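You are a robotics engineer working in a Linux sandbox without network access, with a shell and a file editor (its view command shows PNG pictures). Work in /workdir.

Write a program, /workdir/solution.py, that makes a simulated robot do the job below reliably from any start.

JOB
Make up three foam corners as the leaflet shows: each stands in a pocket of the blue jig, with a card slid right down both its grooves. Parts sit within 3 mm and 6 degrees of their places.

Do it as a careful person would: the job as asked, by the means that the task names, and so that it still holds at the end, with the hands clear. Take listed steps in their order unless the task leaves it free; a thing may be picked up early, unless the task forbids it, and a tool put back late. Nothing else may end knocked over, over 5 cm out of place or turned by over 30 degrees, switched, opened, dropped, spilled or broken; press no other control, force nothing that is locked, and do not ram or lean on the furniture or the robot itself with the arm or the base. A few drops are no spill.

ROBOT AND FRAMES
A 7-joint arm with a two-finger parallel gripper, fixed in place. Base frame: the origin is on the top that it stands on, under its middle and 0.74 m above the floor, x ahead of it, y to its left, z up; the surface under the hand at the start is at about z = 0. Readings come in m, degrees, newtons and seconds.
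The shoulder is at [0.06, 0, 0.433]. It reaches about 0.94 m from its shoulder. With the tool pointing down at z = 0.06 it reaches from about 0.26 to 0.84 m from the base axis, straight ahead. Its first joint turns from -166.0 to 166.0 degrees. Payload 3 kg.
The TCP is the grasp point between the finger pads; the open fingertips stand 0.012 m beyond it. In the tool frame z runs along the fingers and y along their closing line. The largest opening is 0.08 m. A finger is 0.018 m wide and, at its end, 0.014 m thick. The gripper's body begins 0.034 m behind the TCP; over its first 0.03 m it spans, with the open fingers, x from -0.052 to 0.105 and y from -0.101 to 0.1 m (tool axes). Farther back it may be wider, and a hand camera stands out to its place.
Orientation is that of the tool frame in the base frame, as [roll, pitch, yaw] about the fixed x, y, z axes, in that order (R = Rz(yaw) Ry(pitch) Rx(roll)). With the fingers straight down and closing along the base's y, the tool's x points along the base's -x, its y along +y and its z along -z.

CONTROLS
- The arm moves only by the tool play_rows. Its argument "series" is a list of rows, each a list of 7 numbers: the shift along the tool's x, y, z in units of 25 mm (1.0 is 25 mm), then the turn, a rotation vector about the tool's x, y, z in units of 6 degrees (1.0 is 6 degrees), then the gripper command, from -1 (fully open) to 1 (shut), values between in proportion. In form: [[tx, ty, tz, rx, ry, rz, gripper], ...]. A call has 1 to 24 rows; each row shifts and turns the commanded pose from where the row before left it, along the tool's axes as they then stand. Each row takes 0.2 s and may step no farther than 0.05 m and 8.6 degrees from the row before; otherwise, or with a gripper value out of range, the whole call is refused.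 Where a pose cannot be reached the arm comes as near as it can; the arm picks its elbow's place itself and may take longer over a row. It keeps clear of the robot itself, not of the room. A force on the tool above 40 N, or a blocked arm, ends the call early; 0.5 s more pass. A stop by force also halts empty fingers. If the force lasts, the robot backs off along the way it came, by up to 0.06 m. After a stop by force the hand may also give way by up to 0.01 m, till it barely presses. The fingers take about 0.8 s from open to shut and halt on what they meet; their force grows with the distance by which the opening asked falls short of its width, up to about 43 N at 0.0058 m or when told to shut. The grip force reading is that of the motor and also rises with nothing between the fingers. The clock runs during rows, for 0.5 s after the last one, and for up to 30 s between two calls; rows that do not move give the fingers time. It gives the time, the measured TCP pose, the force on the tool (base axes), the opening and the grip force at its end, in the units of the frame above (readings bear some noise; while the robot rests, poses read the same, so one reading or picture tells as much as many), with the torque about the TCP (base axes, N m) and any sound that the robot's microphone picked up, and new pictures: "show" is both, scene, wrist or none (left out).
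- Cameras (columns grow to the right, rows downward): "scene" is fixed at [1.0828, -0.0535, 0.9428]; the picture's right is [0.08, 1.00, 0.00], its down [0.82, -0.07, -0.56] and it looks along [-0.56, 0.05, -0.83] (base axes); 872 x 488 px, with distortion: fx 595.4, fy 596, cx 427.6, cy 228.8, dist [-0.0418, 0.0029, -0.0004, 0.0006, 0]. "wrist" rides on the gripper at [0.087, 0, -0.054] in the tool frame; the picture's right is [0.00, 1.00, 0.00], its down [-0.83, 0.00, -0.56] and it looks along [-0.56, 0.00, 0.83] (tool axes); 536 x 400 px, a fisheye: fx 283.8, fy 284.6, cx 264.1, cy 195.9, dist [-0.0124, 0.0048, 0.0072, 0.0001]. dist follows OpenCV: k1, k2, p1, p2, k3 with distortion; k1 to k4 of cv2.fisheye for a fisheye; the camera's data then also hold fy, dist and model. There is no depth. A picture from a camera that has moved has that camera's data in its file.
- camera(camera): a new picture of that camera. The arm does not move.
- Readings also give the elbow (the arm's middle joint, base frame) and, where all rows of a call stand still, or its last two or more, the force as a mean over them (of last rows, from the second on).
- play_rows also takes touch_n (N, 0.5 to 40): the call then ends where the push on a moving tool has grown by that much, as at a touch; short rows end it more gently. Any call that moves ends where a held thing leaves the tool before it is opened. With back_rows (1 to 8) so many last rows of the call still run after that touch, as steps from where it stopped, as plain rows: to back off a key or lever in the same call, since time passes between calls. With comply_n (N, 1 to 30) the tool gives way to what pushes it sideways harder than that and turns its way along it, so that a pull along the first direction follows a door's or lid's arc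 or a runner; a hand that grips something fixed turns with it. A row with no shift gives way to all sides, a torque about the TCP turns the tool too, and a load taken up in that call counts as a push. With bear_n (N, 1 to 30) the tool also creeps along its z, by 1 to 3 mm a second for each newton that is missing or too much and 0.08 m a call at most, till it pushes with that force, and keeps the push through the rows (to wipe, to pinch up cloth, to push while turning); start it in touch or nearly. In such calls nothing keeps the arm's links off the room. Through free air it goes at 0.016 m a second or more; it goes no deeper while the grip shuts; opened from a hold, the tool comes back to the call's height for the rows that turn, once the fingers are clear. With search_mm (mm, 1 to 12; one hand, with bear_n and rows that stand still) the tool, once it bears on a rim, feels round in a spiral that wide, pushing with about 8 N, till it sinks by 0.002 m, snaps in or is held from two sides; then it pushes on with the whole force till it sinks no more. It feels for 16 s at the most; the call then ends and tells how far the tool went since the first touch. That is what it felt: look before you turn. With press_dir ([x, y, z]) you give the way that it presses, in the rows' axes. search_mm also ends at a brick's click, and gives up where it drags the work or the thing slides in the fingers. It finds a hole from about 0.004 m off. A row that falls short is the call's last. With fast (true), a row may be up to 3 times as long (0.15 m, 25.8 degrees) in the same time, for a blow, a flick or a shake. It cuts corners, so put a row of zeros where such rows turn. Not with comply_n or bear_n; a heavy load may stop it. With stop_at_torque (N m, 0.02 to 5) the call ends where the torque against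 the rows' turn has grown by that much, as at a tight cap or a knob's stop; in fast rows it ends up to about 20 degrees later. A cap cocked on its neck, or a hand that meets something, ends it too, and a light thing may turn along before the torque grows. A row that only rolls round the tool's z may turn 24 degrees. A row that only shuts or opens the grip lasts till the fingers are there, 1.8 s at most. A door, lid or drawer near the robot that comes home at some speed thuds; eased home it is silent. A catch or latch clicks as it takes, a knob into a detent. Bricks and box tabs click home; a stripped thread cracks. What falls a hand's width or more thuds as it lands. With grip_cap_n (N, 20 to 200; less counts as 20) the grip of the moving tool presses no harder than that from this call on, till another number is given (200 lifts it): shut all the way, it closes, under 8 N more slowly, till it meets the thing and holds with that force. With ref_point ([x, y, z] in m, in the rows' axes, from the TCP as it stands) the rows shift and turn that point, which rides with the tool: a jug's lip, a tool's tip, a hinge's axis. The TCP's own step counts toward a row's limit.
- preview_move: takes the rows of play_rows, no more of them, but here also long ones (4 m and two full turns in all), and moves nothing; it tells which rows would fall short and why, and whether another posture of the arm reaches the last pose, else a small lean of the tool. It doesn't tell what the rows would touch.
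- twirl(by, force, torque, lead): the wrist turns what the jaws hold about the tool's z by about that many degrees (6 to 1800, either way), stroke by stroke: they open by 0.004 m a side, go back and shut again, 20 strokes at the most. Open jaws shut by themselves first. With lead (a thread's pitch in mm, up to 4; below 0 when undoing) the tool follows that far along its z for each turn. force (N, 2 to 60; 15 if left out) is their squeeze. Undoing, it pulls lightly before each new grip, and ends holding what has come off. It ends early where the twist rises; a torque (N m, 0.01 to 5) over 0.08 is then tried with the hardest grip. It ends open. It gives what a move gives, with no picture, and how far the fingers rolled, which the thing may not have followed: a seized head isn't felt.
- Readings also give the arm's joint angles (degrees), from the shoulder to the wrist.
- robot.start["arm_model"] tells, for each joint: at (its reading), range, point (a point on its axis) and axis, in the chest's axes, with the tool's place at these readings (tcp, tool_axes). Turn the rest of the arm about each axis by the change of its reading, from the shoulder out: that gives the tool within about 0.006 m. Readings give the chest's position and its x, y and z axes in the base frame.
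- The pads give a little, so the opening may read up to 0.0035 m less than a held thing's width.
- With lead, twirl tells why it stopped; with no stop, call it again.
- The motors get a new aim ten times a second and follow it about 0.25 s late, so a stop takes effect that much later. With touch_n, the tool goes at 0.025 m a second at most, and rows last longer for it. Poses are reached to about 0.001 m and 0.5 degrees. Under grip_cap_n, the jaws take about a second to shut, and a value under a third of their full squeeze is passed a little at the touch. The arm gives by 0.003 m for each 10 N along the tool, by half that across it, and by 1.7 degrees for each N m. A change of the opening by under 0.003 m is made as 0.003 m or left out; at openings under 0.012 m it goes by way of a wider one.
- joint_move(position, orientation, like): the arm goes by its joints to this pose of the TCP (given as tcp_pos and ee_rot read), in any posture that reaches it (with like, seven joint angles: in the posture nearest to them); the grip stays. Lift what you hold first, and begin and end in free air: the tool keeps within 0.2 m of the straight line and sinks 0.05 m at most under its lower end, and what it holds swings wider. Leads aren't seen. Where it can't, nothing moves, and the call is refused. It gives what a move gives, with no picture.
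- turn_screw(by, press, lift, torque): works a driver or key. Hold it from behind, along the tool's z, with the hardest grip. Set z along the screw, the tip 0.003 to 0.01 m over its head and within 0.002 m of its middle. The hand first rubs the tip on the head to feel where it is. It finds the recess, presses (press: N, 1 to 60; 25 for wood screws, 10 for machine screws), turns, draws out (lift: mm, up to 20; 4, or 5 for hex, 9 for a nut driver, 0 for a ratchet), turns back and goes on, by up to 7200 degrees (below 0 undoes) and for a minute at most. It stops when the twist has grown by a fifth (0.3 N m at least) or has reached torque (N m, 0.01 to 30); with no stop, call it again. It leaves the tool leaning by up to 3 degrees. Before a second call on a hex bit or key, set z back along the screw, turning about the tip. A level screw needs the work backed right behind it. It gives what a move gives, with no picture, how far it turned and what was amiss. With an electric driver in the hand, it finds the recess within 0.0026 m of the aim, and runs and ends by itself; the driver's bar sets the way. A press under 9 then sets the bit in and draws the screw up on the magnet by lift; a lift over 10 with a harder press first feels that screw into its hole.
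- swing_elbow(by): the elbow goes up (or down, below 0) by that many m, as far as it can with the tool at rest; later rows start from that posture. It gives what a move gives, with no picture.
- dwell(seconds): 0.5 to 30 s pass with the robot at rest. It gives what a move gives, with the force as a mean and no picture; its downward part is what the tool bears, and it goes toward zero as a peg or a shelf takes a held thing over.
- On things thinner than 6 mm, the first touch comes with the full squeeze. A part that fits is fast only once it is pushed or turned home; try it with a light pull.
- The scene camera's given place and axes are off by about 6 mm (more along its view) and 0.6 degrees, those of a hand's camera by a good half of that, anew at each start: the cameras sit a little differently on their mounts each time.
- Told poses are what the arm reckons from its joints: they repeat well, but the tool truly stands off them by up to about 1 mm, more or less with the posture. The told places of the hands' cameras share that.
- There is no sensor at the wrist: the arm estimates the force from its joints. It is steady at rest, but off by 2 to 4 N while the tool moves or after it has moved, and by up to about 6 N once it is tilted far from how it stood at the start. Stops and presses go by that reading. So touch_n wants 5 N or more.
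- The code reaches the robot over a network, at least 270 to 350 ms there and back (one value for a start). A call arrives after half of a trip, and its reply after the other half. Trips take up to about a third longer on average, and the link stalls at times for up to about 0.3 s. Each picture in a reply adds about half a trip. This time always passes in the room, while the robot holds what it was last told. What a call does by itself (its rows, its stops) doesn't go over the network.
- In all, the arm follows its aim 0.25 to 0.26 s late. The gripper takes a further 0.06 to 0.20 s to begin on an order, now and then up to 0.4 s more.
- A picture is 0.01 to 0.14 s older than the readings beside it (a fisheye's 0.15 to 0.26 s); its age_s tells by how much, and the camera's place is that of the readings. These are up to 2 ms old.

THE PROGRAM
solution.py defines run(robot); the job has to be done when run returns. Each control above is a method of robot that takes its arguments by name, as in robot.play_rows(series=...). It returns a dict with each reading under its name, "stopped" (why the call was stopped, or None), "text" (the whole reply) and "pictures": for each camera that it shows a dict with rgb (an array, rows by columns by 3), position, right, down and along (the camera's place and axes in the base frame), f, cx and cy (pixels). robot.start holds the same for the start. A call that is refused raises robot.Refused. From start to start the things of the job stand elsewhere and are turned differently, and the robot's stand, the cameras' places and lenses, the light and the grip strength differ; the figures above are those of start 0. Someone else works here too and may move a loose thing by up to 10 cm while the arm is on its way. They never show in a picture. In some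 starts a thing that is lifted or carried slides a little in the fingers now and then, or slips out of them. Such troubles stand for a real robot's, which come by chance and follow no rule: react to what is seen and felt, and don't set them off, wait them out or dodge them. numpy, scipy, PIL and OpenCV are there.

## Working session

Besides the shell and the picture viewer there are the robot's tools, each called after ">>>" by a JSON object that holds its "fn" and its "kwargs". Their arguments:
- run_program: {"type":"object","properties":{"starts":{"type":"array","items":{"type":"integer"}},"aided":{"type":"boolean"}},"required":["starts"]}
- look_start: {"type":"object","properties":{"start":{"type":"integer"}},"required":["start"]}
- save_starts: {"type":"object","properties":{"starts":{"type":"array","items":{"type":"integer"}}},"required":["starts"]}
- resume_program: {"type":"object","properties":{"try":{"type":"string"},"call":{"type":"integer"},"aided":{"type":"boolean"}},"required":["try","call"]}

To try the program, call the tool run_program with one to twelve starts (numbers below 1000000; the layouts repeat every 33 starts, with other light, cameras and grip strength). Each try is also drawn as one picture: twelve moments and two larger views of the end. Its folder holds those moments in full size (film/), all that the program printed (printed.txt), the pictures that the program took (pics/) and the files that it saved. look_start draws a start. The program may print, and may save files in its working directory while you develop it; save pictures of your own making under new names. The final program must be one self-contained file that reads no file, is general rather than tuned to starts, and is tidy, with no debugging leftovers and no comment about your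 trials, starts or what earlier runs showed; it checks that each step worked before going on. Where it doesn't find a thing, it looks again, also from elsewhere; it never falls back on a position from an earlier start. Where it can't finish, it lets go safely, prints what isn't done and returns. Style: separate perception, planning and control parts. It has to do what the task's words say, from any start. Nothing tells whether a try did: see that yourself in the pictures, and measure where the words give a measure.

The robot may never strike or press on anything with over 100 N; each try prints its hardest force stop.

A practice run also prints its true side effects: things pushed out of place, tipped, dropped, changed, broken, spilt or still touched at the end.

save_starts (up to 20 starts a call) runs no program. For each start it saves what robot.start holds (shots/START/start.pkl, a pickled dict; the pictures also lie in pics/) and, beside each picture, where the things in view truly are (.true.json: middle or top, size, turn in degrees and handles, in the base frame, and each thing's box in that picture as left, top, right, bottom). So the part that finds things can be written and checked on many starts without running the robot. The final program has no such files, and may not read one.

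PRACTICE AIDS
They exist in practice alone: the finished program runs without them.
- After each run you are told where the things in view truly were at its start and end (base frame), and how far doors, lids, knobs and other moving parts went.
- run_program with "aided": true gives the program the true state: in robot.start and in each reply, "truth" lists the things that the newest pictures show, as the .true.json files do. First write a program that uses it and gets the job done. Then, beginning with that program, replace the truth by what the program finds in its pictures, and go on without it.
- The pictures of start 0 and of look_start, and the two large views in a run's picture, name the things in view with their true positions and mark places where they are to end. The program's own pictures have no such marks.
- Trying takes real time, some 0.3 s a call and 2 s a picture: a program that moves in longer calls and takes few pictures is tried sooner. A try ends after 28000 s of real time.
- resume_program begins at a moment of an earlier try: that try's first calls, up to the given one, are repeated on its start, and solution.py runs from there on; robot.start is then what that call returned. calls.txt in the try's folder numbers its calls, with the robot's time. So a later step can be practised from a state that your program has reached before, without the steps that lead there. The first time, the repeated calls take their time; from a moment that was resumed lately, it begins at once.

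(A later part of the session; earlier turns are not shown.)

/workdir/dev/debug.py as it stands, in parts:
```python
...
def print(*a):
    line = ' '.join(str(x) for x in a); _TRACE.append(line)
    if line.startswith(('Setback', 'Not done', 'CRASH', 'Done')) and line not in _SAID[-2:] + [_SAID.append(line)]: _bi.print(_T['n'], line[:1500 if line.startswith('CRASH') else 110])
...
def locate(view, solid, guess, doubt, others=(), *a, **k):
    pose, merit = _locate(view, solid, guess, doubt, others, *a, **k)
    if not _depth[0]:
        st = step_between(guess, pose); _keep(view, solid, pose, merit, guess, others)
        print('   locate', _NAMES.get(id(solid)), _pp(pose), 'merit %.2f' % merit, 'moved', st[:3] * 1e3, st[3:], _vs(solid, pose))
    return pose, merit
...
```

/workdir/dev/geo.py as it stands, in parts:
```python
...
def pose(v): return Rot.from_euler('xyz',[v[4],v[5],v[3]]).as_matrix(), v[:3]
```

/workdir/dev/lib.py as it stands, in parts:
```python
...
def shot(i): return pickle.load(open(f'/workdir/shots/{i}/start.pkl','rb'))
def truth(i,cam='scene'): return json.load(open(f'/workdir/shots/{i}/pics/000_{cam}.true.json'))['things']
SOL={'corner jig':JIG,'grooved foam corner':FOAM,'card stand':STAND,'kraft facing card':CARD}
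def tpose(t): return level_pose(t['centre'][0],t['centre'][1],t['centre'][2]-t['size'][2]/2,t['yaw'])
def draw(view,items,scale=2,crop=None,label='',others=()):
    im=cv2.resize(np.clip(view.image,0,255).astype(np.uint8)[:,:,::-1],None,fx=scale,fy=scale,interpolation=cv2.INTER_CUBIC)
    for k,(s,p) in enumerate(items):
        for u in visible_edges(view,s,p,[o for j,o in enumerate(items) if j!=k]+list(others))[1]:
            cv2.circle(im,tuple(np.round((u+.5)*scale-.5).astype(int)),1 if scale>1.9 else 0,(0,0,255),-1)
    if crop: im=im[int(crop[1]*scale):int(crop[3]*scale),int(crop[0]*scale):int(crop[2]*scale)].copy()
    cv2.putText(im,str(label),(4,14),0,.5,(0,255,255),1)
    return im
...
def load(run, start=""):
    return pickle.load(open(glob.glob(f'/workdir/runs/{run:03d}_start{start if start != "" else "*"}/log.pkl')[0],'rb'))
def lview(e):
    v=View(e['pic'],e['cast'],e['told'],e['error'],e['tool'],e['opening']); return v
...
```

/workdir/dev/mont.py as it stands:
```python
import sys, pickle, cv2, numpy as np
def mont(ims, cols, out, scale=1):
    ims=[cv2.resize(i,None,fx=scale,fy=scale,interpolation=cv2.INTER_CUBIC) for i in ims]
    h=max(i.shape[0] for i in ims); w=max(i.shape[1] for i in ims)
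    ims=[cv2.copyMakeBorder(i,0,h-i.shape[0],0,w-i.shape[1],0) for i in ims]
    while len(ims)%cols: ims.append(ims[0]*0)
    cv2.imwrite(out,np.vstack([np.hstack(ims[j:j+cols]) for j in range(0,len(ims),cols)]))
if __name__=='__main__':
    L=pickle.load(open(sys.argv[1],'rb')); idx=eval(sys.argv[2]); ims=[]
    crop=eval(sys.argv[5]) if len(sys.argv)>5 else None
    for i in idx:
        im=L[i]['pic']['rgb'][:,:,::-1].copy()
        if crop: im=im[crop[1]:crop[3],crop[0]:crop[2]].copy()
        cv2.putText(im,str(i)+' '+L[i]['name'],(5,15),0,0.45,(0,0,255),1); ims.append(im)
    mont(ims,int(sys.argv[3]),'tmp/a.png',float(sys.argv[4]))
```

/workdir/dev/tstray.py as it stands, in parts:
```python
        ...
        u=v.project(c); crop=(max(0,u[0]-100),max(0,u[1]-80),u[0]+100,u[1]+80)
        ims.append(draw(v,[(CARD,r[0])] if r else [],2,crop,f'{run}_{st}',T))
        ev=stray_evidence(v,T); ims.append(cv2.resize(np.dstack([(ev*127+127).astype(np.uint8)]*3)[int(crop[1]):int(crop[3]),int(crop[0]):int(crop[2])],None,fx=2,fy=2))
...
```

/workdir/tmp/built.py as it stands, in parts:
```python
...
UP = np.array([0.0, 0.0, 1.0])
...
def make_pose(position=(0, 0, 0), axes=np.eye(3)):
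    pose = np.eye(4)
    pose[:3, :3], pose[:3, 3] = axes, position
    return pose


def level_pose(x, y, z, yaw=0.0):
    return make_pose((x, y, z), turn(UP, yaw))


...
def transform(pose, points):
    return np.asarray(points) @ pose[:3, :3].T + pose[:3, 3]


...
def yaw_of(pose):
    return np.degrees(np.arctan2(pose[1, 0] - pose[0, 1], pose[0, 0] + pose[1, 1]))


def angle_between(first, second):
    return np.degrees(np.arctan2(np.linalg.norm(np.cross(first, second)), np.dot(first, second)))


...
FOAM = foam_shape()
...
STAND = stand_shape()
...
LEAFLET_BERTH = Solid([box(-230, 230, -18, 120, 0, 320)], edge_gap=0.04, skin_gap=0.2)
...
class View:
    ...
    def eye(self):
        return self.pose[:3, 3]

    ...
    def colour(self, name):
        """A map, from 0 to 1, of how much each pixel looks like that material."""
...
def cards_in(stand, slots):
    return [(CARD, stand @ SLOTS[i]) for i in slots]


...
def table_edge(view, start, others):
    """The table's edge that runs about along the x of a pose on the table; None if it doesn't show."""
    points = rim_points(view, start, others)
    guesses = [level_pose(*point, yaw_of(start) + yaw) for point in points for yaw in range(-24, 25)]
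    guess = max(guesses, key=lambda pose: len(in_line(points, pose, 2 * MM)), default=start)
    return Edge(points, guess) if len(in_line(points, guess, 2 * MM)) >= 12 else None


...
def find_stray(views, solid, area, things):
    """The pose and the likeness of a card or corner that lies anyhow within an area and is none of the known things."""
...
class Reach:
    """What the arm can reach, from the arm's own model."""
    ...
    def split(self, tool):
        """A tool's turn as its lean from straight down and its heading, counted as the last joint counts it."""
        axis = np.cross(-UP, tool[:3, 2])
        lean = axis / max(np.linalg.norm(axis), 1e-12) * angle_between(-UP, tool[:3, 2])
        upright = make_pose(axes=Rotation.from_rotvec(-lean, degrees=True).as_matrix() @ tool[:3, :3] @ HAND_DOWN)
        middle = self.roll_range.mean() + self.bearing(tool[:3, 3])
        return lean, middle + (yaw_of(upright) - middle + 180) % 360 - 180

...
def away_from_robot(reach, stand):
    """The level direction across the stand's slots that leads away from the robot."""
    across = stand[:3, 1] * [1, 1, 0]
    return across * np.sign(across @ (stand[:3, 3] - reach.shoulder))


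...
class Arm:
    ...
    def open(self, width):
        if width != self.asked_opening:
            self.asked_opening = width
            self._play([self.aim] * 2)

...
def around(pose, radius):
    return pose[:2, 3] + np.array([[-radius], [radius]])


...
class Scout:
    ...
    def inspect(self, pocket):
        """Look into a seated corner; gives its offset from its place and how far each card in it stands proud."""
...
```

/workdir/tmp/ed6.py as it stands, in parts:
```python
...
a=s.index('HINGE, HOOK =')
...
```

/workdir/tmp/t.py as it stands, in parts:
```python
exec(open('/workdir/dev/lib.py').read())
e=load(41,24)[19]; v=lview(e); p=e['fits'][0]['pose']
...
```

View /workdir/tmp/a.png

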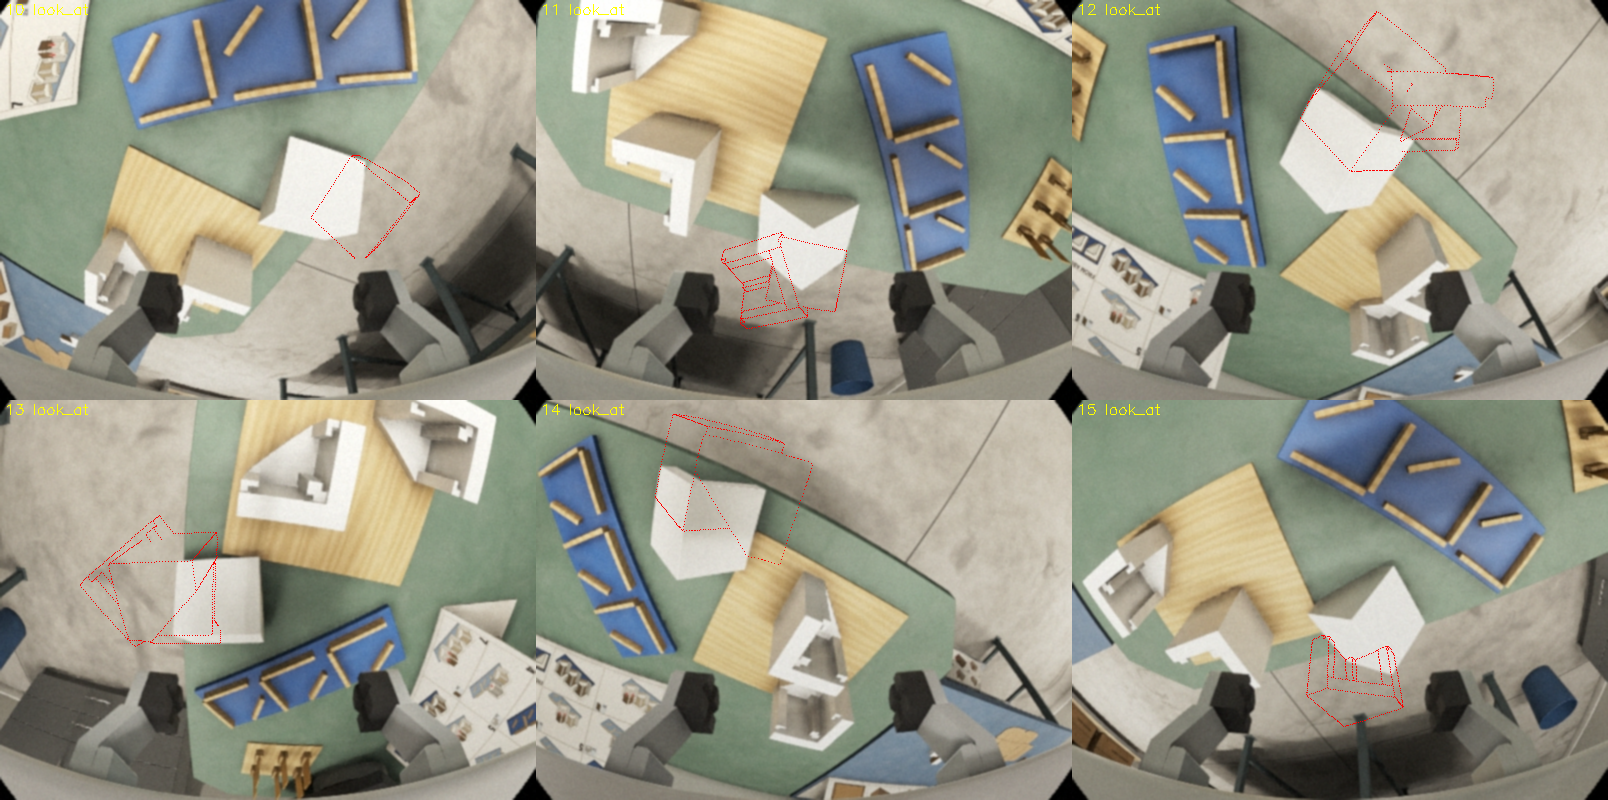

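```bash
cd /workdir; cat > dev/ttumble.py <<'EOF'
exec(open('/workdir/dev/lib.py').read())
import time, inspect
R=Reach(shot(0))
cases=[(42,1,[10,11,12]),(42,18,[10,11,12]),(42,18,[13,14,15]),(42,18,[22,23,24]),(42,9,[13,14,15]),(42,9,[29,30,31]),(42,9,[10,11,12]),(42,22,[16,17,18]),(42,1,[26,27,28]),
 (31,18,[10,11,12]),(31,19,[10,11,12]),(31,20,[16,17,18]),(31,21,[9,10,11]),(31,21,[29,30,31]),(31,21,[36,37,38]),(31,22,[10,11,12]),(31,23,[10,11,12]),(29,15,[39,40,41]),(39,23,[52,53,54])]
def edge_of(L):
    for e in L[1:14]:
        fs=[x for x in e['fits'] if x['name']=='card stand' and x['merit']>.68]
        if fs and e['cam']=='wrist':
            v=lview(e); st=level_pose(*fs[0]['pose'][:2,3],0,yaw_of(fs[0]['pose'])); away=away_from_robot(R,st)
            return table_edge(v,make_pose(st[:3,3],np.c_[np.cross(away,UP),away,UP]),[(STAND,st),*cards_in(st,range(6))])
ims=[]
for run,st,idx in cases:
    L=load(run,st); vs=[lview(L[i]) for i in idx]; T=L[idx[-1]+1 if run==31 else idx[0]]['truth']
    at=vs[0].eye+vs[0].pose[:3,2]*(0.05-vs[0].eye[2])/vs[0].pose[2,2]
    fs=[t for t in T if 'foam' in t['name']]; x=min(fs,key=lambda t:np.linalg.norm(t['centre']-at) if run!=29 else -t['tilt'])
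    things=[(SOL[t['name']],tpose(t)) for t in T if t['name'] in SOL and t is not x and t['centre'][2]>0]
    things+=[(LEAFLET_BERTH,p) for e in L[:12] for f in e['fits'] for n,p in f['others'] if n is None][-1:]
    extra=[edge_of(L)] if 'edge' in inspect.signature(find_stray).parameters else []
    t0=time.time(); pose,m=find_stray(vs,FOAM,around(make_pose(at if run!=29 else x['centre']),0.2),*extra,things)
    print(run,st,idx,'tilt',x['tilt'],'merit %.2f'%m,pose is not None and ((transform(pose,FOAM.middle)-x['centre'])*1e3,round(angle_between(pose[:3,2],UP))),'%.1fs'%(time.time()-t0))
    ims.append(draw(vs[-1],[(FOAM,pose)] if pose is not None else [],0.7,label=f'{run}_{st}'))
mont(ims,5,'tmp/a.png')
EOF
python3 dev/ttumble.py
```

```text
42 1 [10, 11, 12] tilt 95 merit 0.20 (array([-40.98,  61.66,   3.02]), 96) 9.4s
42 18 [10, 11, 12] tilt 90 merit 0.28 (array([-8.12, 10.07, 28.24]), 85) 9.4s
42 18 [13, 14, 15] tilt 90 merit 0.33 (array([160.31,  20.24,  26.98]), 94) 9.2s
42 18 [22, 23, 24] tilt 90 merit 0.32 (array([52.25, 72.45, 25.65]), 116) 9.1s
42 9 [13, 14, 15] tilt 92 merit 0.36 (array([ -2.59, -11.51,  15.63]), 105) 8.7s
42 9 [29, 30, 31] tilt 90 merit 0.78 (array([-0.21, -0.12,  0.23]), 90) 2.8s
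42 9 [10, 11, 12] tilt 90 merit 0.93 (array([-0.47, -0.02,  0.16]), 89) 9.0s
42 22 [16, 17, 18] tilt 90 merit 0.89 (array([-1.04,  0.18,  0.45]), 90) 3.0s
42 1 [26, 27, 28] tilt 90 merit 0.83 (array([ 0.87, -0.2 ,  0.34]), 90) 3.1s
31 18 [10, 11, 12] tilt 24 merit 0.86 (array([ 0.19,  0.07, -0.65]), 24) 2.9s
31 19 [10, 11, 12] tilt 6 merit 0.84 (array([-0.23, -1.58, -0.74]), 6) 2.9s
31 20 [16, 17, 18] tilt 7 merit 0.89 (array([ 1.07,  0.64, -0.24]), 7) 2.9s
31 21 [9, 10, 11] tilt 5 merit 0.92 (array([ 0.43, -0.64, -0.48]), 4) 3.0s
31 21 [29, 30, 31] tilt 0 merit 0.92 (array([-0.5 ,  0.29, -0.24]), 0) 2.8s
31 21 [36, 37, 38] tilt 90 merit 0.44 (array([90.93, 41.58,  9.11]), 84) 8.5s
31 22 [10, 11, 12] tilt 10 merit 0.93 (array([-0.22,  0.11, -0.44]), 10) 3.2s
31 23 [10, 11, 12] tilt 0 merit 0.40 (array([-7.28, 41.17, -9.61]), 128) 8.2s
29 15 [39, 40, 41] tilt 90 merit 0.93 (array([ 3.63, -0.6 , -0.54]), 90) 3.1s
39 23 [52, 53, 54] tilt 0 merit 0.48 (array([210.55, 113.16,   0.34]), 0) 9.0s
```

```bash
cd /workdir; cat > tmp/t.py <<'EOF'
exec(open('/workdir/dev/ttumble.py').read().split('ims=[]')[0])
rows=[]
for run,st,idx in [cases[0],cases[4],cases[14],cases[16]]:
    L=load(run,st); vs=[lview(L[i]) for i in idx]
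    r=[]
    for v in vs:
        im=np.clip(v.image,0,255).astype(np.uint8)[:,:,::-1]
        ev=cv2.cvtColor((v.colour('pale')*255).astype(np.uint8),cv2.COLOR_GRAY2BGR)
        r+= [cv2.resize(x,None,fx=.55,fy=.55,interpolation=cv2.INTER_AREA) for x in (im,ev)]
    rows.append(np.hstack(r))
cv2.imwrite('/workdir/tmp/a.png',np.vstack(rows))
EOF
python3 tmp/t.py
```

```text
(no output)
```

View /workdir/tmp/a.png

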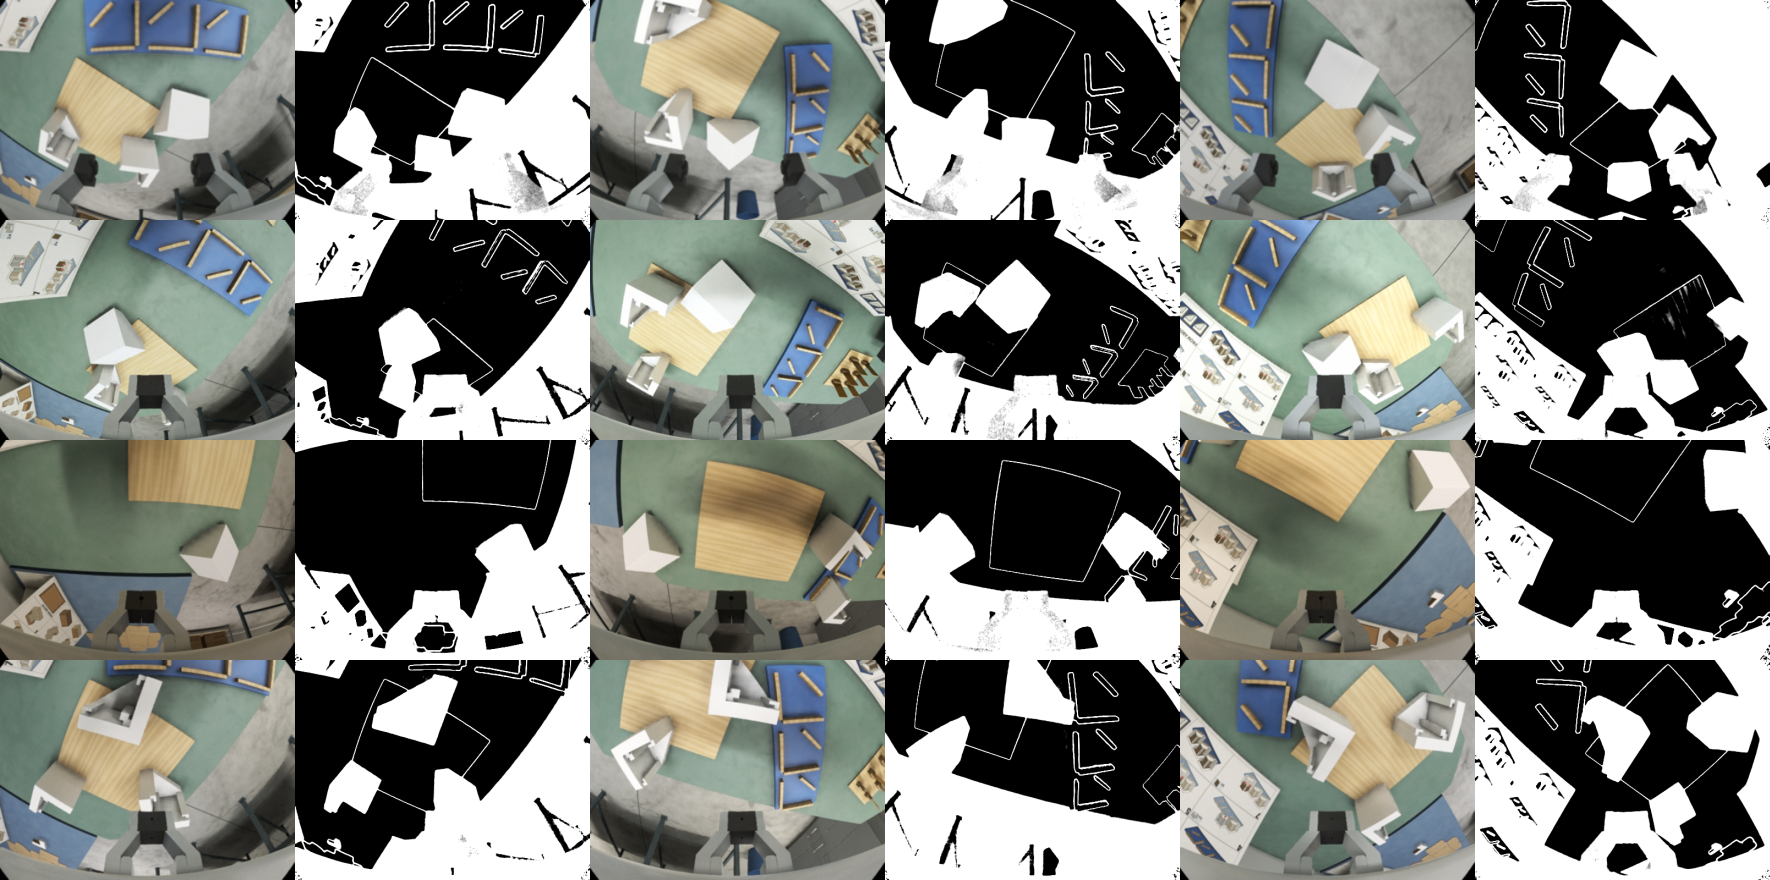

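```bash
cd /workdir && wc -l src/*.py && cat src/a_head.py src/b_view.py
```

```text
   248 src/a_head.py
   235 src/b_view.py
   325 src/c_find.py
   126 src/c_stray.py
   355 src/d_plan.py
   165 src/d_stray.py
   124 src/e_control.py
   294 src/f_scout.py
   521 src/g_job.py
  2393 total
"""Make up three foam corners: stand each in a pocket of the jig and slide a card down both grooves.

The file has five parts: the shapes of the things, perception, planning, control, and the job's steps.
Lengths are in metres, angles in degrees, and a pose is a 4 x 4 matrix in the base frame.
"""
import contextlib
import itertools

import cv2
import numpy as np
from scipy.ndimage import gaussian_filter
from scipy.optimize import least_squares
from scipy.spatial.transform import Rotation
from scipy.stats import siegelslopes

MM, FAR = 0.001, 0.04
UP = np.array([0.0, 0.0, 1.0])


class Trouble(Exception):
    """A step of the job could not be done."""


class DeadEnd(Trouble):
    """A step of the job could not be done, and trying it again at once is of no use."""


# ======================================================================================
# Poses and shapes
# ======================================================================================

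def turn(axis, degrees):
    return Rotation.from_rotvec(np.radians(degrees) * np.asarray(axis, float)).as_matrix()


def make_pose(position=(0, 0, 0), axes=np.eye(3)):
    pose = np.eye(4)
    pose[:3, :3], pose[:3, 3] = axes, position
    return pose


def level_pose(x, y, z, yaw=0.0):
    return make_pose((x, y, z), turn(UP, yaw))


def inverse(pose):
    return make_pose(-pose[:3, :3].T @ pose[:3, 3], pose[:3, :3].T)


def transform(pose, points):
    return np.asarray(points) @ pose[:3, :3].T + pose[:3, 3]


def turn_about(point, axis, degrees):
    return make_pose(point, turn(axis, degrees)) @ make_pose(-point)


def shifted(pose, offset):
    return make_pose(pose[:3, 3] + offset, pose[:3, :3])


def step_pose(step):
    """The pose of a step [x, y, z, rotation vector in degrees]."""
    return make_pose(step[:3], Rotation.from_rotvec(step[3:], degrees=True).as_matrix())


def step_between(first, second):
    """The step, in the axes of the first pose, that leads to the second."""
    change = inverse(first) @ second
    return np.r_[change[:3, 3], Rotation.from_matrix(change[:3, :3]).as_rotvec(degrees=True)]


def apart(first, second):
    """Distance and angle between two poses."""
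    step = step_between(first, second)
    return np.linalg.norm(step[:3]), np.linalg.norm(step[3:])


def yaw_of(pose):
    return np.degrees(np.arctan2(pose[1, 0] - pose[0, 1], pose[0, 0] + pose[1, 1]))


def angle_between(first, second):
    return np.degrees(np.arctan2(np.linalg.norm(np.cross(first, second)), np.dot(first, second)))


def tilt_of(pose):
    return angle_between(pose[:3, 2], UP)


def lean_of(tool):
    return angle_between(tool[:3, 2], -UP)


def unit(vectors):
    return vectors / np.linalg.norm(vectors, axis=-1, keepdims=True)


def prism(outline, low, high):
    """An upright convex prism from measures in millimetres, its outline made anticlockwise."""
    outline = np.array(outline, float) * MM
    following = np.roll(outline, -1, axis=0)
    if np.sum(outline[:, 0] * following[:, 1] - outline[:, 1] * following[:, 0]) < 0:
        outline = outline[::-1]
    return outline, low * MM, high * MM


def box(x0, x1, y0, y1, z0, z1):
    return prism([(x0, y0), (x1, y0), (x1, y1), (x0, y1)], z0, z1)


class Solid:
    """A rigid shape made of prisms, with points along its outer edges and over its faces."""

    def __init__(self, prisms, colours=None, edge_gap=3 * MM, skin_gap=8 * MM):
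        self.prisms = prisms
        self.hulls = [self._planes(*p) for p in prisms]
        self.corners = np.array([[*xy, z] for outline, *levels in prisms for xy in outline for z in levels])
        self.size = np.ptp(self.corners, axis=0)
        self.middle = self.corners.min(axis=0) + self.size / 2
        self.edge_points, self.edge_ways, self.edge_faces = self._edges(np.broadcast_to(edge_gap, len(prisms)))
        self.skin, self.skin_normals, owners = self._skin(skin_gap)
        self.skin_colours = np.array(colours or [""] * len(prisms))[owners]

    @staticmethod
    def _planes(outline, low, high):
        sides = np.roll(outline, -1, axis=0) - outline
        normals = unit(np.c_[sides[:, 1], -sides[:, 0], np.zeros(len(sides))])
        return np.vstack([normals, UP, -UP]), np.r_[(normals[:, :2] * outline).sum(axis=1), high, -low]

    def _edges(self, gaps):
        found = []
        for (outline, low, high), (normals, _), gap in zip(self.prisms, self.hulls, gaps):
            for i, (a, b) in enumerate(zip(outline, np.roll(outline, -1, axis=0))):
                for start, end, other in (([*a, high], [*b, high], UP), ([*a, low], [*b, low], -UP),
                                          ([*a, low], [*a, high], normals[(i - 1) % len(outline)])):
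                    span = np.subtract(end, start)
                    count = max(1, round(np.linalg.norm(span) / gap))
                    found += [(start + span * (k + 0.5) / count, unit(span), normals[i], other)
                              for k in range(count)]
        points, ways, first, second = (np.array(column) for column in zip(*found))
        free = np.ones(len(points), bool)
        for one, other in ((first, second), (second, first)):
            free &= self.distance(points + 0.3 * MM * one - 0.1 * MM * other) > 0
        return points[free], ways[free], np.stack([first, second], axis=1)[free]

    def _skin(self, gap):
        def spread(length):
            count = max(1, round(length / gap))
            return (np.arange(count) + 0.5) / count * length

        found = []
        for owner, ((outline, low, high), (normals, limits)) in enumerate(zip(self.prisms, self.hulls)):
            for a, b, normal in zip(outline, np.roll(outline, -1, axis=0), normals):
                found += [([*(a + unit(b - a) * s), low + h], normal, owner)
                          for s in spread(np.linalg.norm(b - a)) for h in spread(high - low)]
            axes = np.array([unit(outline[1] - outline[0]), -normals[0, :2]])
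            flat = outline @ axes.T
            for offset in itertools.product(*(spread(size) for size in np.ptp(flat, axis=0))):
                xy = (flat.min(axis=0) + offset) @ axes
                if np.all(normals[:-2, :2] @ xy < limits[:-2]):
                    found += [([*xy, high], UP, owner), ([*xy, low], -UP, owner)]
        points, normals, owners = (np.array(column) for column in zip(*found))
        free = self.distance(points + 0.3 * MM * normals) > 0
        return points[free], normals[free], owners[free]

    def distance(self, points):
        """How far points lie outside the shape (below 0 inside)."""
        return np.min([(points @ normals.T - limits).max(axis=1) for normals, limits in self.hulls], axis=0)

    def nearest(self, points):
        """How near the nearest of some points comes to the shape, but FAR at the most."""
        near = np.all(np.abs(points - self.middle) < self.size / 2 + FAR, axis=1)
        return self.distance(points[near]).min(initial=FAR)

    def hides(self, points, eye, margin=-0.05 * MM):
        """Which points the shape, grown by the margin, hides from the eye."""
        hidden = np.zeros(len(points), bool)
        sight = eye - points
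        for normals, limits in self.hulls:
            rate = sight @ normals.T
            rate[np.abs(rate) < 1e-12] = 1e-12
            crossing = (limits + margin - points @ normals.T) / rate
            enter = np.where(rate < 0, crossing, 0).max(axis=1)
            leave = np.where(rate > 0, crossing, 1).min(axis=1)
            hidden |= np.maximum(enter, 0) < np.minimum(leave, 1)
        return hidden


def foam_shape():
    """Origin under the middle; wall 0 runs along x at +y, wall 1 along y at -x."""
    def from_apex(outline, low, high):
        return prism([(u - 45, 45 - v) for u, v in outline], low, high)

    def block(u0, u1, v0, v1, low, high):
        return from_apex([(u0, v0), (u1, v0), (u1, v1), (u0, v1)], low, high)

    wall_and_lip = [(0, 90, 0, 20, 0, 100), (84, 90, 20, 24.8, 18, 92), (76, 90, 24.8, 29.5, 18, 92)]
    prisms = [block(*b) for b in wall_and_lip] + [block(*b[2:4], *b[:2], *b[4:]) for b in wall_and_lip]
    prisms += [block(20, 30, 20, 30, 18, 92), block(24.8, 36, 24.8, 36, 18, 92),
               from_apex([(0, 0), (90, 0), (90, 29.5), (29.5, 90), (0, 90)], 0, 18)]
    return Solid(prisms, ["white"] * len(prisms))


def jig_shape():
    prisms = [box(-172.5, 172.5, -60, 60, 0, 14)]
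    along, across = unit(np.array([1.0, 1.0])), unit(np.array([1.0, -1.0]))
    for x in (-113, 0, 113):
        bar = [np.array([x, 0]) + along * a + across * b
               for a, b in ((-30.5, 27.4), (30.5, 27.4), (30.5, 34.4), (-30.5, 34.4))]
        prisms += [box(x - 50.7, x - 43.7, -44.3, 42.7, 14, 30), box(x - 42.7, x + 44.3, 43.7, 50.7, 14, 30),
                   prism(bar, 14, 26)]
    return Solid(prisms, ["blue"] + ["wood"] * 9, edge_gap=4 * MM)


def stand_shape():
    prisms = [box(-85, 85, -85, 85, 0, 6)]
    for x, y in itertools.product((-42, 42), (-55, 0, 55)):
        prisms += [box(x - 19, x + 19, y + side * 1.4, y + side * 8.4, 6, 24) for side in (-1, 1)]
    return Solid(prisms, ["wood"] * len(prisms), edge_gap=[3 * MM] + [12 * MM] * (len(prisms) - 1))


def finger_shape(side):
    """One finger in the tool's frame, with the jaws shut."""
    return Solid([box(-9, 9, 0, side * 14, -10, 12), box(-10, 10, side * 4, side * 20, -20, -10),
                  box(-11, 11, side * 8, side * 27, -36, -20)], edge_gap=5 * MM)


FOAM = foam_shape()
JIG = jig_shape()
STAND = stand_shape()
CARD = Solid([box(-25.5, 25.5, -1, 1, 0, 82)], ["kraft"])
LEAFLET, LEANING = Solid([box(-210, 210, 0, 2, 0, 300)], ["pale"], 6 * MM, 20 * MM), turn([1, 0, 0], -30)
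LEAFLET_BERTH = Solid([box(-230, 230, -18, 120, 0, 320)], edge_gap=0.04, skin_gap=0.2)
FINGERS = {side: finger_shape(side) for side in (-1, 1)}
PALM = Solid([box(-21, 21, -101, 101, -60, -34), box(-32, 32, -103, 103, -125, -60)], edge_gap=8 * MM)
HAND_FITTINGS = Solid([box(-52, -20, -20, 20, -95, -50), box(72, 116, -20, 20, -90, -42),
                       box(30, 75, -10, 10, -112, -62), box(-55, 55, -55, 55, -270, -125)], edge_gap=8 * MM)

FOAM_HEIGHT, CARD_HEIGHT, CARD_WIDTH = 100 * MM, 82 * MM, 51 * MM
WALL, WALL_AND_LIP, LIP_BEGINS, FINGERTIP, RAIL_HEIGHT = np.array([20, 29.5, 76, 12, 18]) * MM
APEX_FOOT, WALL_WAYS = np.array([-45, 45, 0]) * MM, np.array([[1.0, 0, 0], [0, -1.0, 0]])
APEX = unit(APEX_FOOT)
CARD_TIP, CARD_SHOULDER, CARD_HEEL = np.array([[25.5, 0, 3.5], [25.5, 0, 82], [-24.5, 0, 82]]) * MM
POCKETS = [level_pose((x + 3.1) * MM, -3.1 * MM, 14 * MM) for x in (-113, 0, 113)]
GROOVES = [level_pose(12 * MM, 22.6 * MM, 18 * MM), level_pose(-22.6 * MM, -12 * MM, 18 * MM, 90)]
SLOTS = [level_pose(x * MM, y * MM, 6 * MM) for x, y in itertools.product((-42, 42), (-55, 0, 55))]


# ======================================================================================
# Perception
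# ======================================================================================

def ramp(values, low, high):
    return np.clip((values - low) / (high - low), 0, 1)


def colour_cast(rgb):
    """The camera's tint: the logarithms of red, green and blue over green, where things are about grey."""
    levels = np.log(np.asarray(rgb, np.float32)[::3, ::3].reshape(-1, 3) + 4)
    tints = (levels - levels[:, 1:2])[(levels[:, 1] > np.log(50)) & (levels.max(axis=1) < np.log(250))]
    grey = (np.abs(tints[:, 0] - tints[:, 2] - 0.08) < 0.25) & (np.abs(tints.sum(axis=1) + 0.04) < 0.13)
    return np.median(tints[grey], axis=0) if grey.sum() > 20 else np.zeros(3, np.float32)


def camera_pose(picture):
    axes = np.array([picture["right"], picture["down"], picture["along"]], float).T
    return make_pose(picture["position"], Rotation.from_matrix(axes).as_matrix())


class View:
    """One picture with its camera: where that is told to be, and where it is with its mount's error."""

    def __init__(self, picture, cast, told, mount_error=None, tool=None, opening=0.0):
        self.cast, self.told, self.calibrated = cast, told, mount_error is not None
        self.pose = told @ mount_error if self.calibrated else told
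        self.focal = np.array([picture["f"], picture.get("fy", picture["f"])])
        self.centre = np.array([picture["cx"], picture["cy"]])
        self.dist = np.r_[picture.get("dist", []), np.zeros(5)]
        self.fisheye = picture.get("model") == "fisheye"
        self.image = cv2.GaussianBlur(np.asarray(picture["rgb"], np.float32), (0, 0), 0.7)
        self.tool = tool
        self.hand = [] if tool is None else hand_parts(tool, opening)
        self._colours = self._edge_maps = None

    @property
    def eye(self):
        return self.pose[:3, 3]

    def project(self, points, pose=None):
        """Pixels of points, for the camera's own pose or another."""
        pose = self.pose if pose is None else pose
        local = (points - pose[:3, 3]) @ pose[:3, :3]
        flat, depth, k = local[..., :2], local[..., 2], self.dist
        if self.fisheye:
            radius = np.linalg.norm(flat, axis=-1) + 1e-12
            angle = np.minimum(np.arctan2(radius, depth), 1.5)
            a2 = angle ** 2
            flat = flat * (angle * (1 + a2 * (k[0] + a2 * (k[1] + a2 * (k[2] + a2 * k[3])))) / radius)[..., None]
        else:
            x, y = np.moveaxis(np.clip(flat / np.maximum(depth, 1e-6)[..., None], -1.3, 1.3), -1, 0)
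            r2 = x * x + y * y
            scale = 1 + r2 * (k[0] + r2 * (k[1] + r2 * k[4]))
            flat = np.stack([x * scale + 2 * k[2] * x * y + k[3] * (r2 + 2 * x * x),
                             y * scale + 2 * k[3] * x * y + k[2] * (r2 + 2 * y * y)], axis=-1)
        return flat * self.focal + self.centre

    def frames(self, pixels, border=5):
        size = np.array(self.image.shape[1::-1])
        inside = np.all((pixels > border) & (pixels < size - 1 - border), axis=-1)
        if self.fisheye:
            inside &= np.linalg.norm(pixels - self.centre, axis=-1) < 1.05 * self.focal[0]
        return inside

    def sees(self, points, others=()):
        """Which points are in the picture and hidden neither by the hand nor by the other things."""
        seen = self.frames(self.project(points))
        for things, margin in ((self.hand, 2 * MM), (others, 0.3 * MM)):
            for solid, pose in things:
                back = inverse(pose)
                seen[seen] = ~solid.hides(transform(back, points[seen]), transform(back, self.eye), margin)
        return seen

    def sample(self, image, pixels, method=cv2.INTER_LINEAR):
        grid = np.atleast_2d(pixels[..., 0]).astype(np.float32), np.atleast_2d(pixels[..., 1]).astype(np.float32)
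        if not grid[0].size:
            return np.zeros(pixels.shape[:-1] + image.shape[2:], np.float32)
        return cv2.remap(image, *grid, method).reshape(pixels.shape[:-1] + image.shape[2:])

    def colour(self, name):
        """A map, from 0 to 1, of how much each pixel looks like that material."""
        if self._colours is None:
            red, green, blue = np.moveaxis(np.log(self.image + 4) - self.cast, -1, 0)
            warmth, greenness = red - blue, green - red
            wood = ramp(warmth, 0.1, 0.22) * ramp(-greenness, -0.05, 0.0)
            beyond_wood = warmth - np.interp(green, np.log([80, 135, 210]), [0.68, 0.6, 0.46]).astype(np.float32)
            white = (ramp(-np.abs(warmth + 0.04), -0.28, -0.18) * ramp(-greenness, -0.13, -0.07)
                     * ramp(green, np.log(30), np.log(55)))
            short_of_wood = np.interp(green, np.log([110, 155, 185, 210]), [0.32, 0.25, 0.19, 0.11]) - warmth
            pale = ramp(short_of_wood, -0.03, 0.03) * ramp(-greenness, -0.1, -0.05) * ramp(warmth, -0.45, -0.3)
            self._colours = {"pale": pale.astype(np.float32), "blue": ramp(blue - green, 0.12, 0.24) * ramp(-warmth, 0.25, 0.4),
                             "wood": wood, "kraft": wood * ramp(beyond_wood, -0.05, 0.05), "white": white,
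                             "dull kraft": wood * ramp(warmth, 0.15, 0.45),
                             "table": ramp(greenness, 0.06, 0.11) * ramp(green - blue, -0.08, -0.02)}
        return self._colours[name]

    def edge_maps(self):
        """For eight directions, how clearly each pixel lies on an edge that crosses that direction."""
        if self._edge_maps is None:
            dx, dy = (cv2.Sobel(self.image, cv2.CV_32F, *order, scale=1 / 8) for order in ((1, 0), (0, 1)))
            maps = []
            for angle in np.arange(8) * np.pi / 8:
                c, s = float(np.cos(angle)), float(np.sin(angle))
                across, along = np.linalg.norm(c * dx + s * dy, axis=2), np.linalg.norm(c * dy - s * dx, axis=2)
                strength = np.maximum(across - 1.2 * along - 0.7, 0)
                maps.append(cv2.GaussianBlur(strength / (strength + 6), (0, 0), 1.0))
            self._edge_maps = np.array(maps)
        return self._edge_maps

    def nearest_edges(self, pixels, normals, span):
        """Offset along the normal, and strength, of the likeliest edge within the span of each pixel."""
        steps = np.arange(-span - 1, span + 1.01, 0.5)
        line = pixels[:, None] + steps[:, None] * normals[:, None]
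        sideways = (normals[:, ::-1] * [-1, 1])[:, None]
        profile = sum(self.sample(self.image, line + k * sideways, cv2.INTER_CUBIC) for k in (-1.2, 0, 1.2)) / 3
        slope = np.linalg.norm(profile[:, 2:] - profile[:, :-2], axis=2)
        before, at, after = slope[:, :-2], slope[:, 1:-1], slope[:, 2:]
        merit = np.where((at >= before) & (at > after), np.sqrt(at) * np.exp(-(steps[2:-2] / span) ** 2), 0)
        best = np.arange(len(pixels)), merit.argmax(axis=1)
        bend = np.minimum(before[best] - 2 * at[best] + after[best], -1e-6)
        offsets = steps[2:-2][best[1]] + np.clip(0.25 * (before[best] - after[best]) / bend, -0.5, 0.5)
        return offsets, np.where(merit[best] > 0, at[best], 0)


def hand_parts(tool, opening):
    return [(PALM, tool)] + [(finger, tool @ make_pose((0, side * opening / 2, 0))) for side, finger in FINGERS.items()]


def visible_edges(view, solid, pose, others=()):
    """Edge points of a thing that the view shows (in the thing's frame), their pixels and normals."""
    eye = transform(inverse(pose), view.eye)
    facing = np.einsum("nij,nj->ni", solid.edge_faces, unit(eye - solid.edge_points)) > 0
    keep = facing.sum(axis=1) == 1 if solid is CARD else facing.any(axis=1)
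    keep[keep] = ~solid.hides(solid.edge_points[keep], eye)
    keep[keep] = view.sees(transform(pose, solid.edge_points[keep]), others)
    points = solid.edge_points[keep]
    pixels = view.project(transform(pose, points))
    tangents = view.project(transform(pose, points + MM * solid.edge_ways[keep])) - pixels
    scale = view.focal[0] * MM / np.linalg.norm(points - eye, axis=1)
    long = np.linalg.norm(tangents, axis=1) > 0.2 * scale
    return points[long], pixels[long], unit(tangents[long])[:, ::-1] * [-1, 1]


def edge_support(view, solid, pose, others=()):
    """The share of a thing's visible edges that the picture bears out, and how many points that rests on."""
    _, pixels, normals = visible_edges(view, solid, pose, others)
    offsets, strengths = view.nearest_edges(pixels, normals, 2.0)
    return np.sum((np.abs(offsets) < 1.0) & (strengths > 3)) / max(len(pixels), 1), len(pixels)


def colour_support(view, solid, pose, others=()):
    """The share of a thing's visible faces that have the right colour, and how many points that rests on.

    Of foam only the upper faces count, since its sides take on the tint of what is near.
    """
    eye = transform(inverse(pose), view.eye)
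    keep = np.sum(solid.skin_normals * unit(eye - solid.skin), axis=1) > 0.15
    if solid is FOAM:
        keep &= solid.skin_normals @ pose[2, :3] > 0.5
    keep[keep] = ~solid.hides(solid.skin[keep], eye)
    keep[keep] = view.sees(transform(pose, solid.skin[keep]), others)
    pixels, names = view.project(transform(pose, solid.skin[keep])), solid.skin_colours[keep]
    total = sum(view.sample(view.colour(name), pixels[names == name]).sum() for name in set(names))
    return total / max(len(names), 1), len(names)


def fit_edges(views, solid, guess, doubt, others=(), spans=(4, 3, 2, 2), mount_doubt=None, prior=None):
    """Fit a thing's pose, and if asked the camera's mount error, to the edges in some views.

    The doubt is how far the pose may lie from the prior (or the guess): six figures, in the thing's axes.
    """
    prior = guess if prior is None else prior
    doubts = np.r_[doubt, [] if mount_doubt is None else mount_doubt]
    mount = step_between(views[0].told, views[0].pose)
    values = np.r_[step_between(prior, guess), [] if mount_doubt is None else mount] / doubts

    def unpack(scaled):
        full = scaled * doubts
        return prior @ step_pose(full[:6]), step_pose(full[6:] if len(full) > 6 else mount)

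    for span in spans:
        pose, error = unpack(values)
        matches = []
        for view in views:
            if mount_doubt is not None:
                view.pose = view.told @ error
            points, pixels, normals = visible_edges(view, solid, pose, others)
            offsets, strengths = view.nearest_edges(pixels, normals, span)
            weights = ramp(strengths, 2, 14)
            matches.append((view, points, pixels + offsets[:, None] * normals, normals, weights))

        def misses(scaled):
            pose, error = unpack(scaled)
            return np.concatenate([
                ((view.project(transform(pose, points), view.pose if mount_doubt is None else view.told @ error)
                  - targets) * normals).sum(axis=1) for view, points, targets, normals, _ in matches])

        trust = np.concatenate([match[4] for match in matches])
        base = misses(values)
        slopes = np.array([(misses(values + 1e-3 * e) - base) / 1e-3 for e in np.eye(len(values))]).T
        change = np.zeros(len(values))
        for _ in range(6):
            weights = 0.3 * trust / (1 + ((base + slopes @ change) / (span / 4)) ** 2)
            change = -np.linalg.solve((slopes.T * weights) @ slopes + np.eye(len(values)),
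                                      slopes.T @ (weights * base) + values)
        values = values + change
    return unpack(values)


def search_nearby(view, solid, guess, ranges, others=(), pivot=np.eye(4), count=3):
    """The best few poses on a grid round a guess. Ranges: {axis of the pivot frame, 0 to 5: (extent, step)}."""
    points, _, normals = visible_edges(view, solid, guess, others)
    if len(points) < 10:
        return [guess]
    every = max(1, len(points) // 200)
    points = transform(inverse(pivot), points[::every])
    bins = np.round(np.arctan2(normals[::every, 1], normals[::every, 0]) * 8 / np.pi).astype(int) % 8
    ticks = [np.arange(-round(e / s), round(e / s) + 1) * s for e, s in (ranges.get(i, (0, 1)) for i in range(6))]
    steps = np.array(list(itertools.product(*ticks)), float)
    maps, scores = view.edge_maps(), []
    for part in np.array_split(steps, len(steps) // 500 + 1):
        turned = Rotation.from_rotvec(part[:, 3:], degrees=True).as_matrix() @ points.T
        pixels = view.project(transform(guess @ pivot, turned.transpose(0, 2, 1) + part[:, None, :3]))
        columns, rows = (np.clip(np.round(pixels[..., i]).astype(int), 0, maps.shape[2 - i] - 1) for i in (0, 1))
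        scores.append(maps[bins, rows, columns].mean(axis=1))
    scores, grain = np.concatenate(scores), np.array([ranges.get(i, (0, 1))[1] for i in range(6)])
    best = []
    while len(best) < count and scores.max() > 0:
        step = steps[scores.argmax()]
        best.append(guess @ pivot @ step_pose(step) @ inverse(pivot))
        scores[np.all(np.abs(steps - step) < 2.5 * grain, axis=1)] = 0
    return best or [guess]
```

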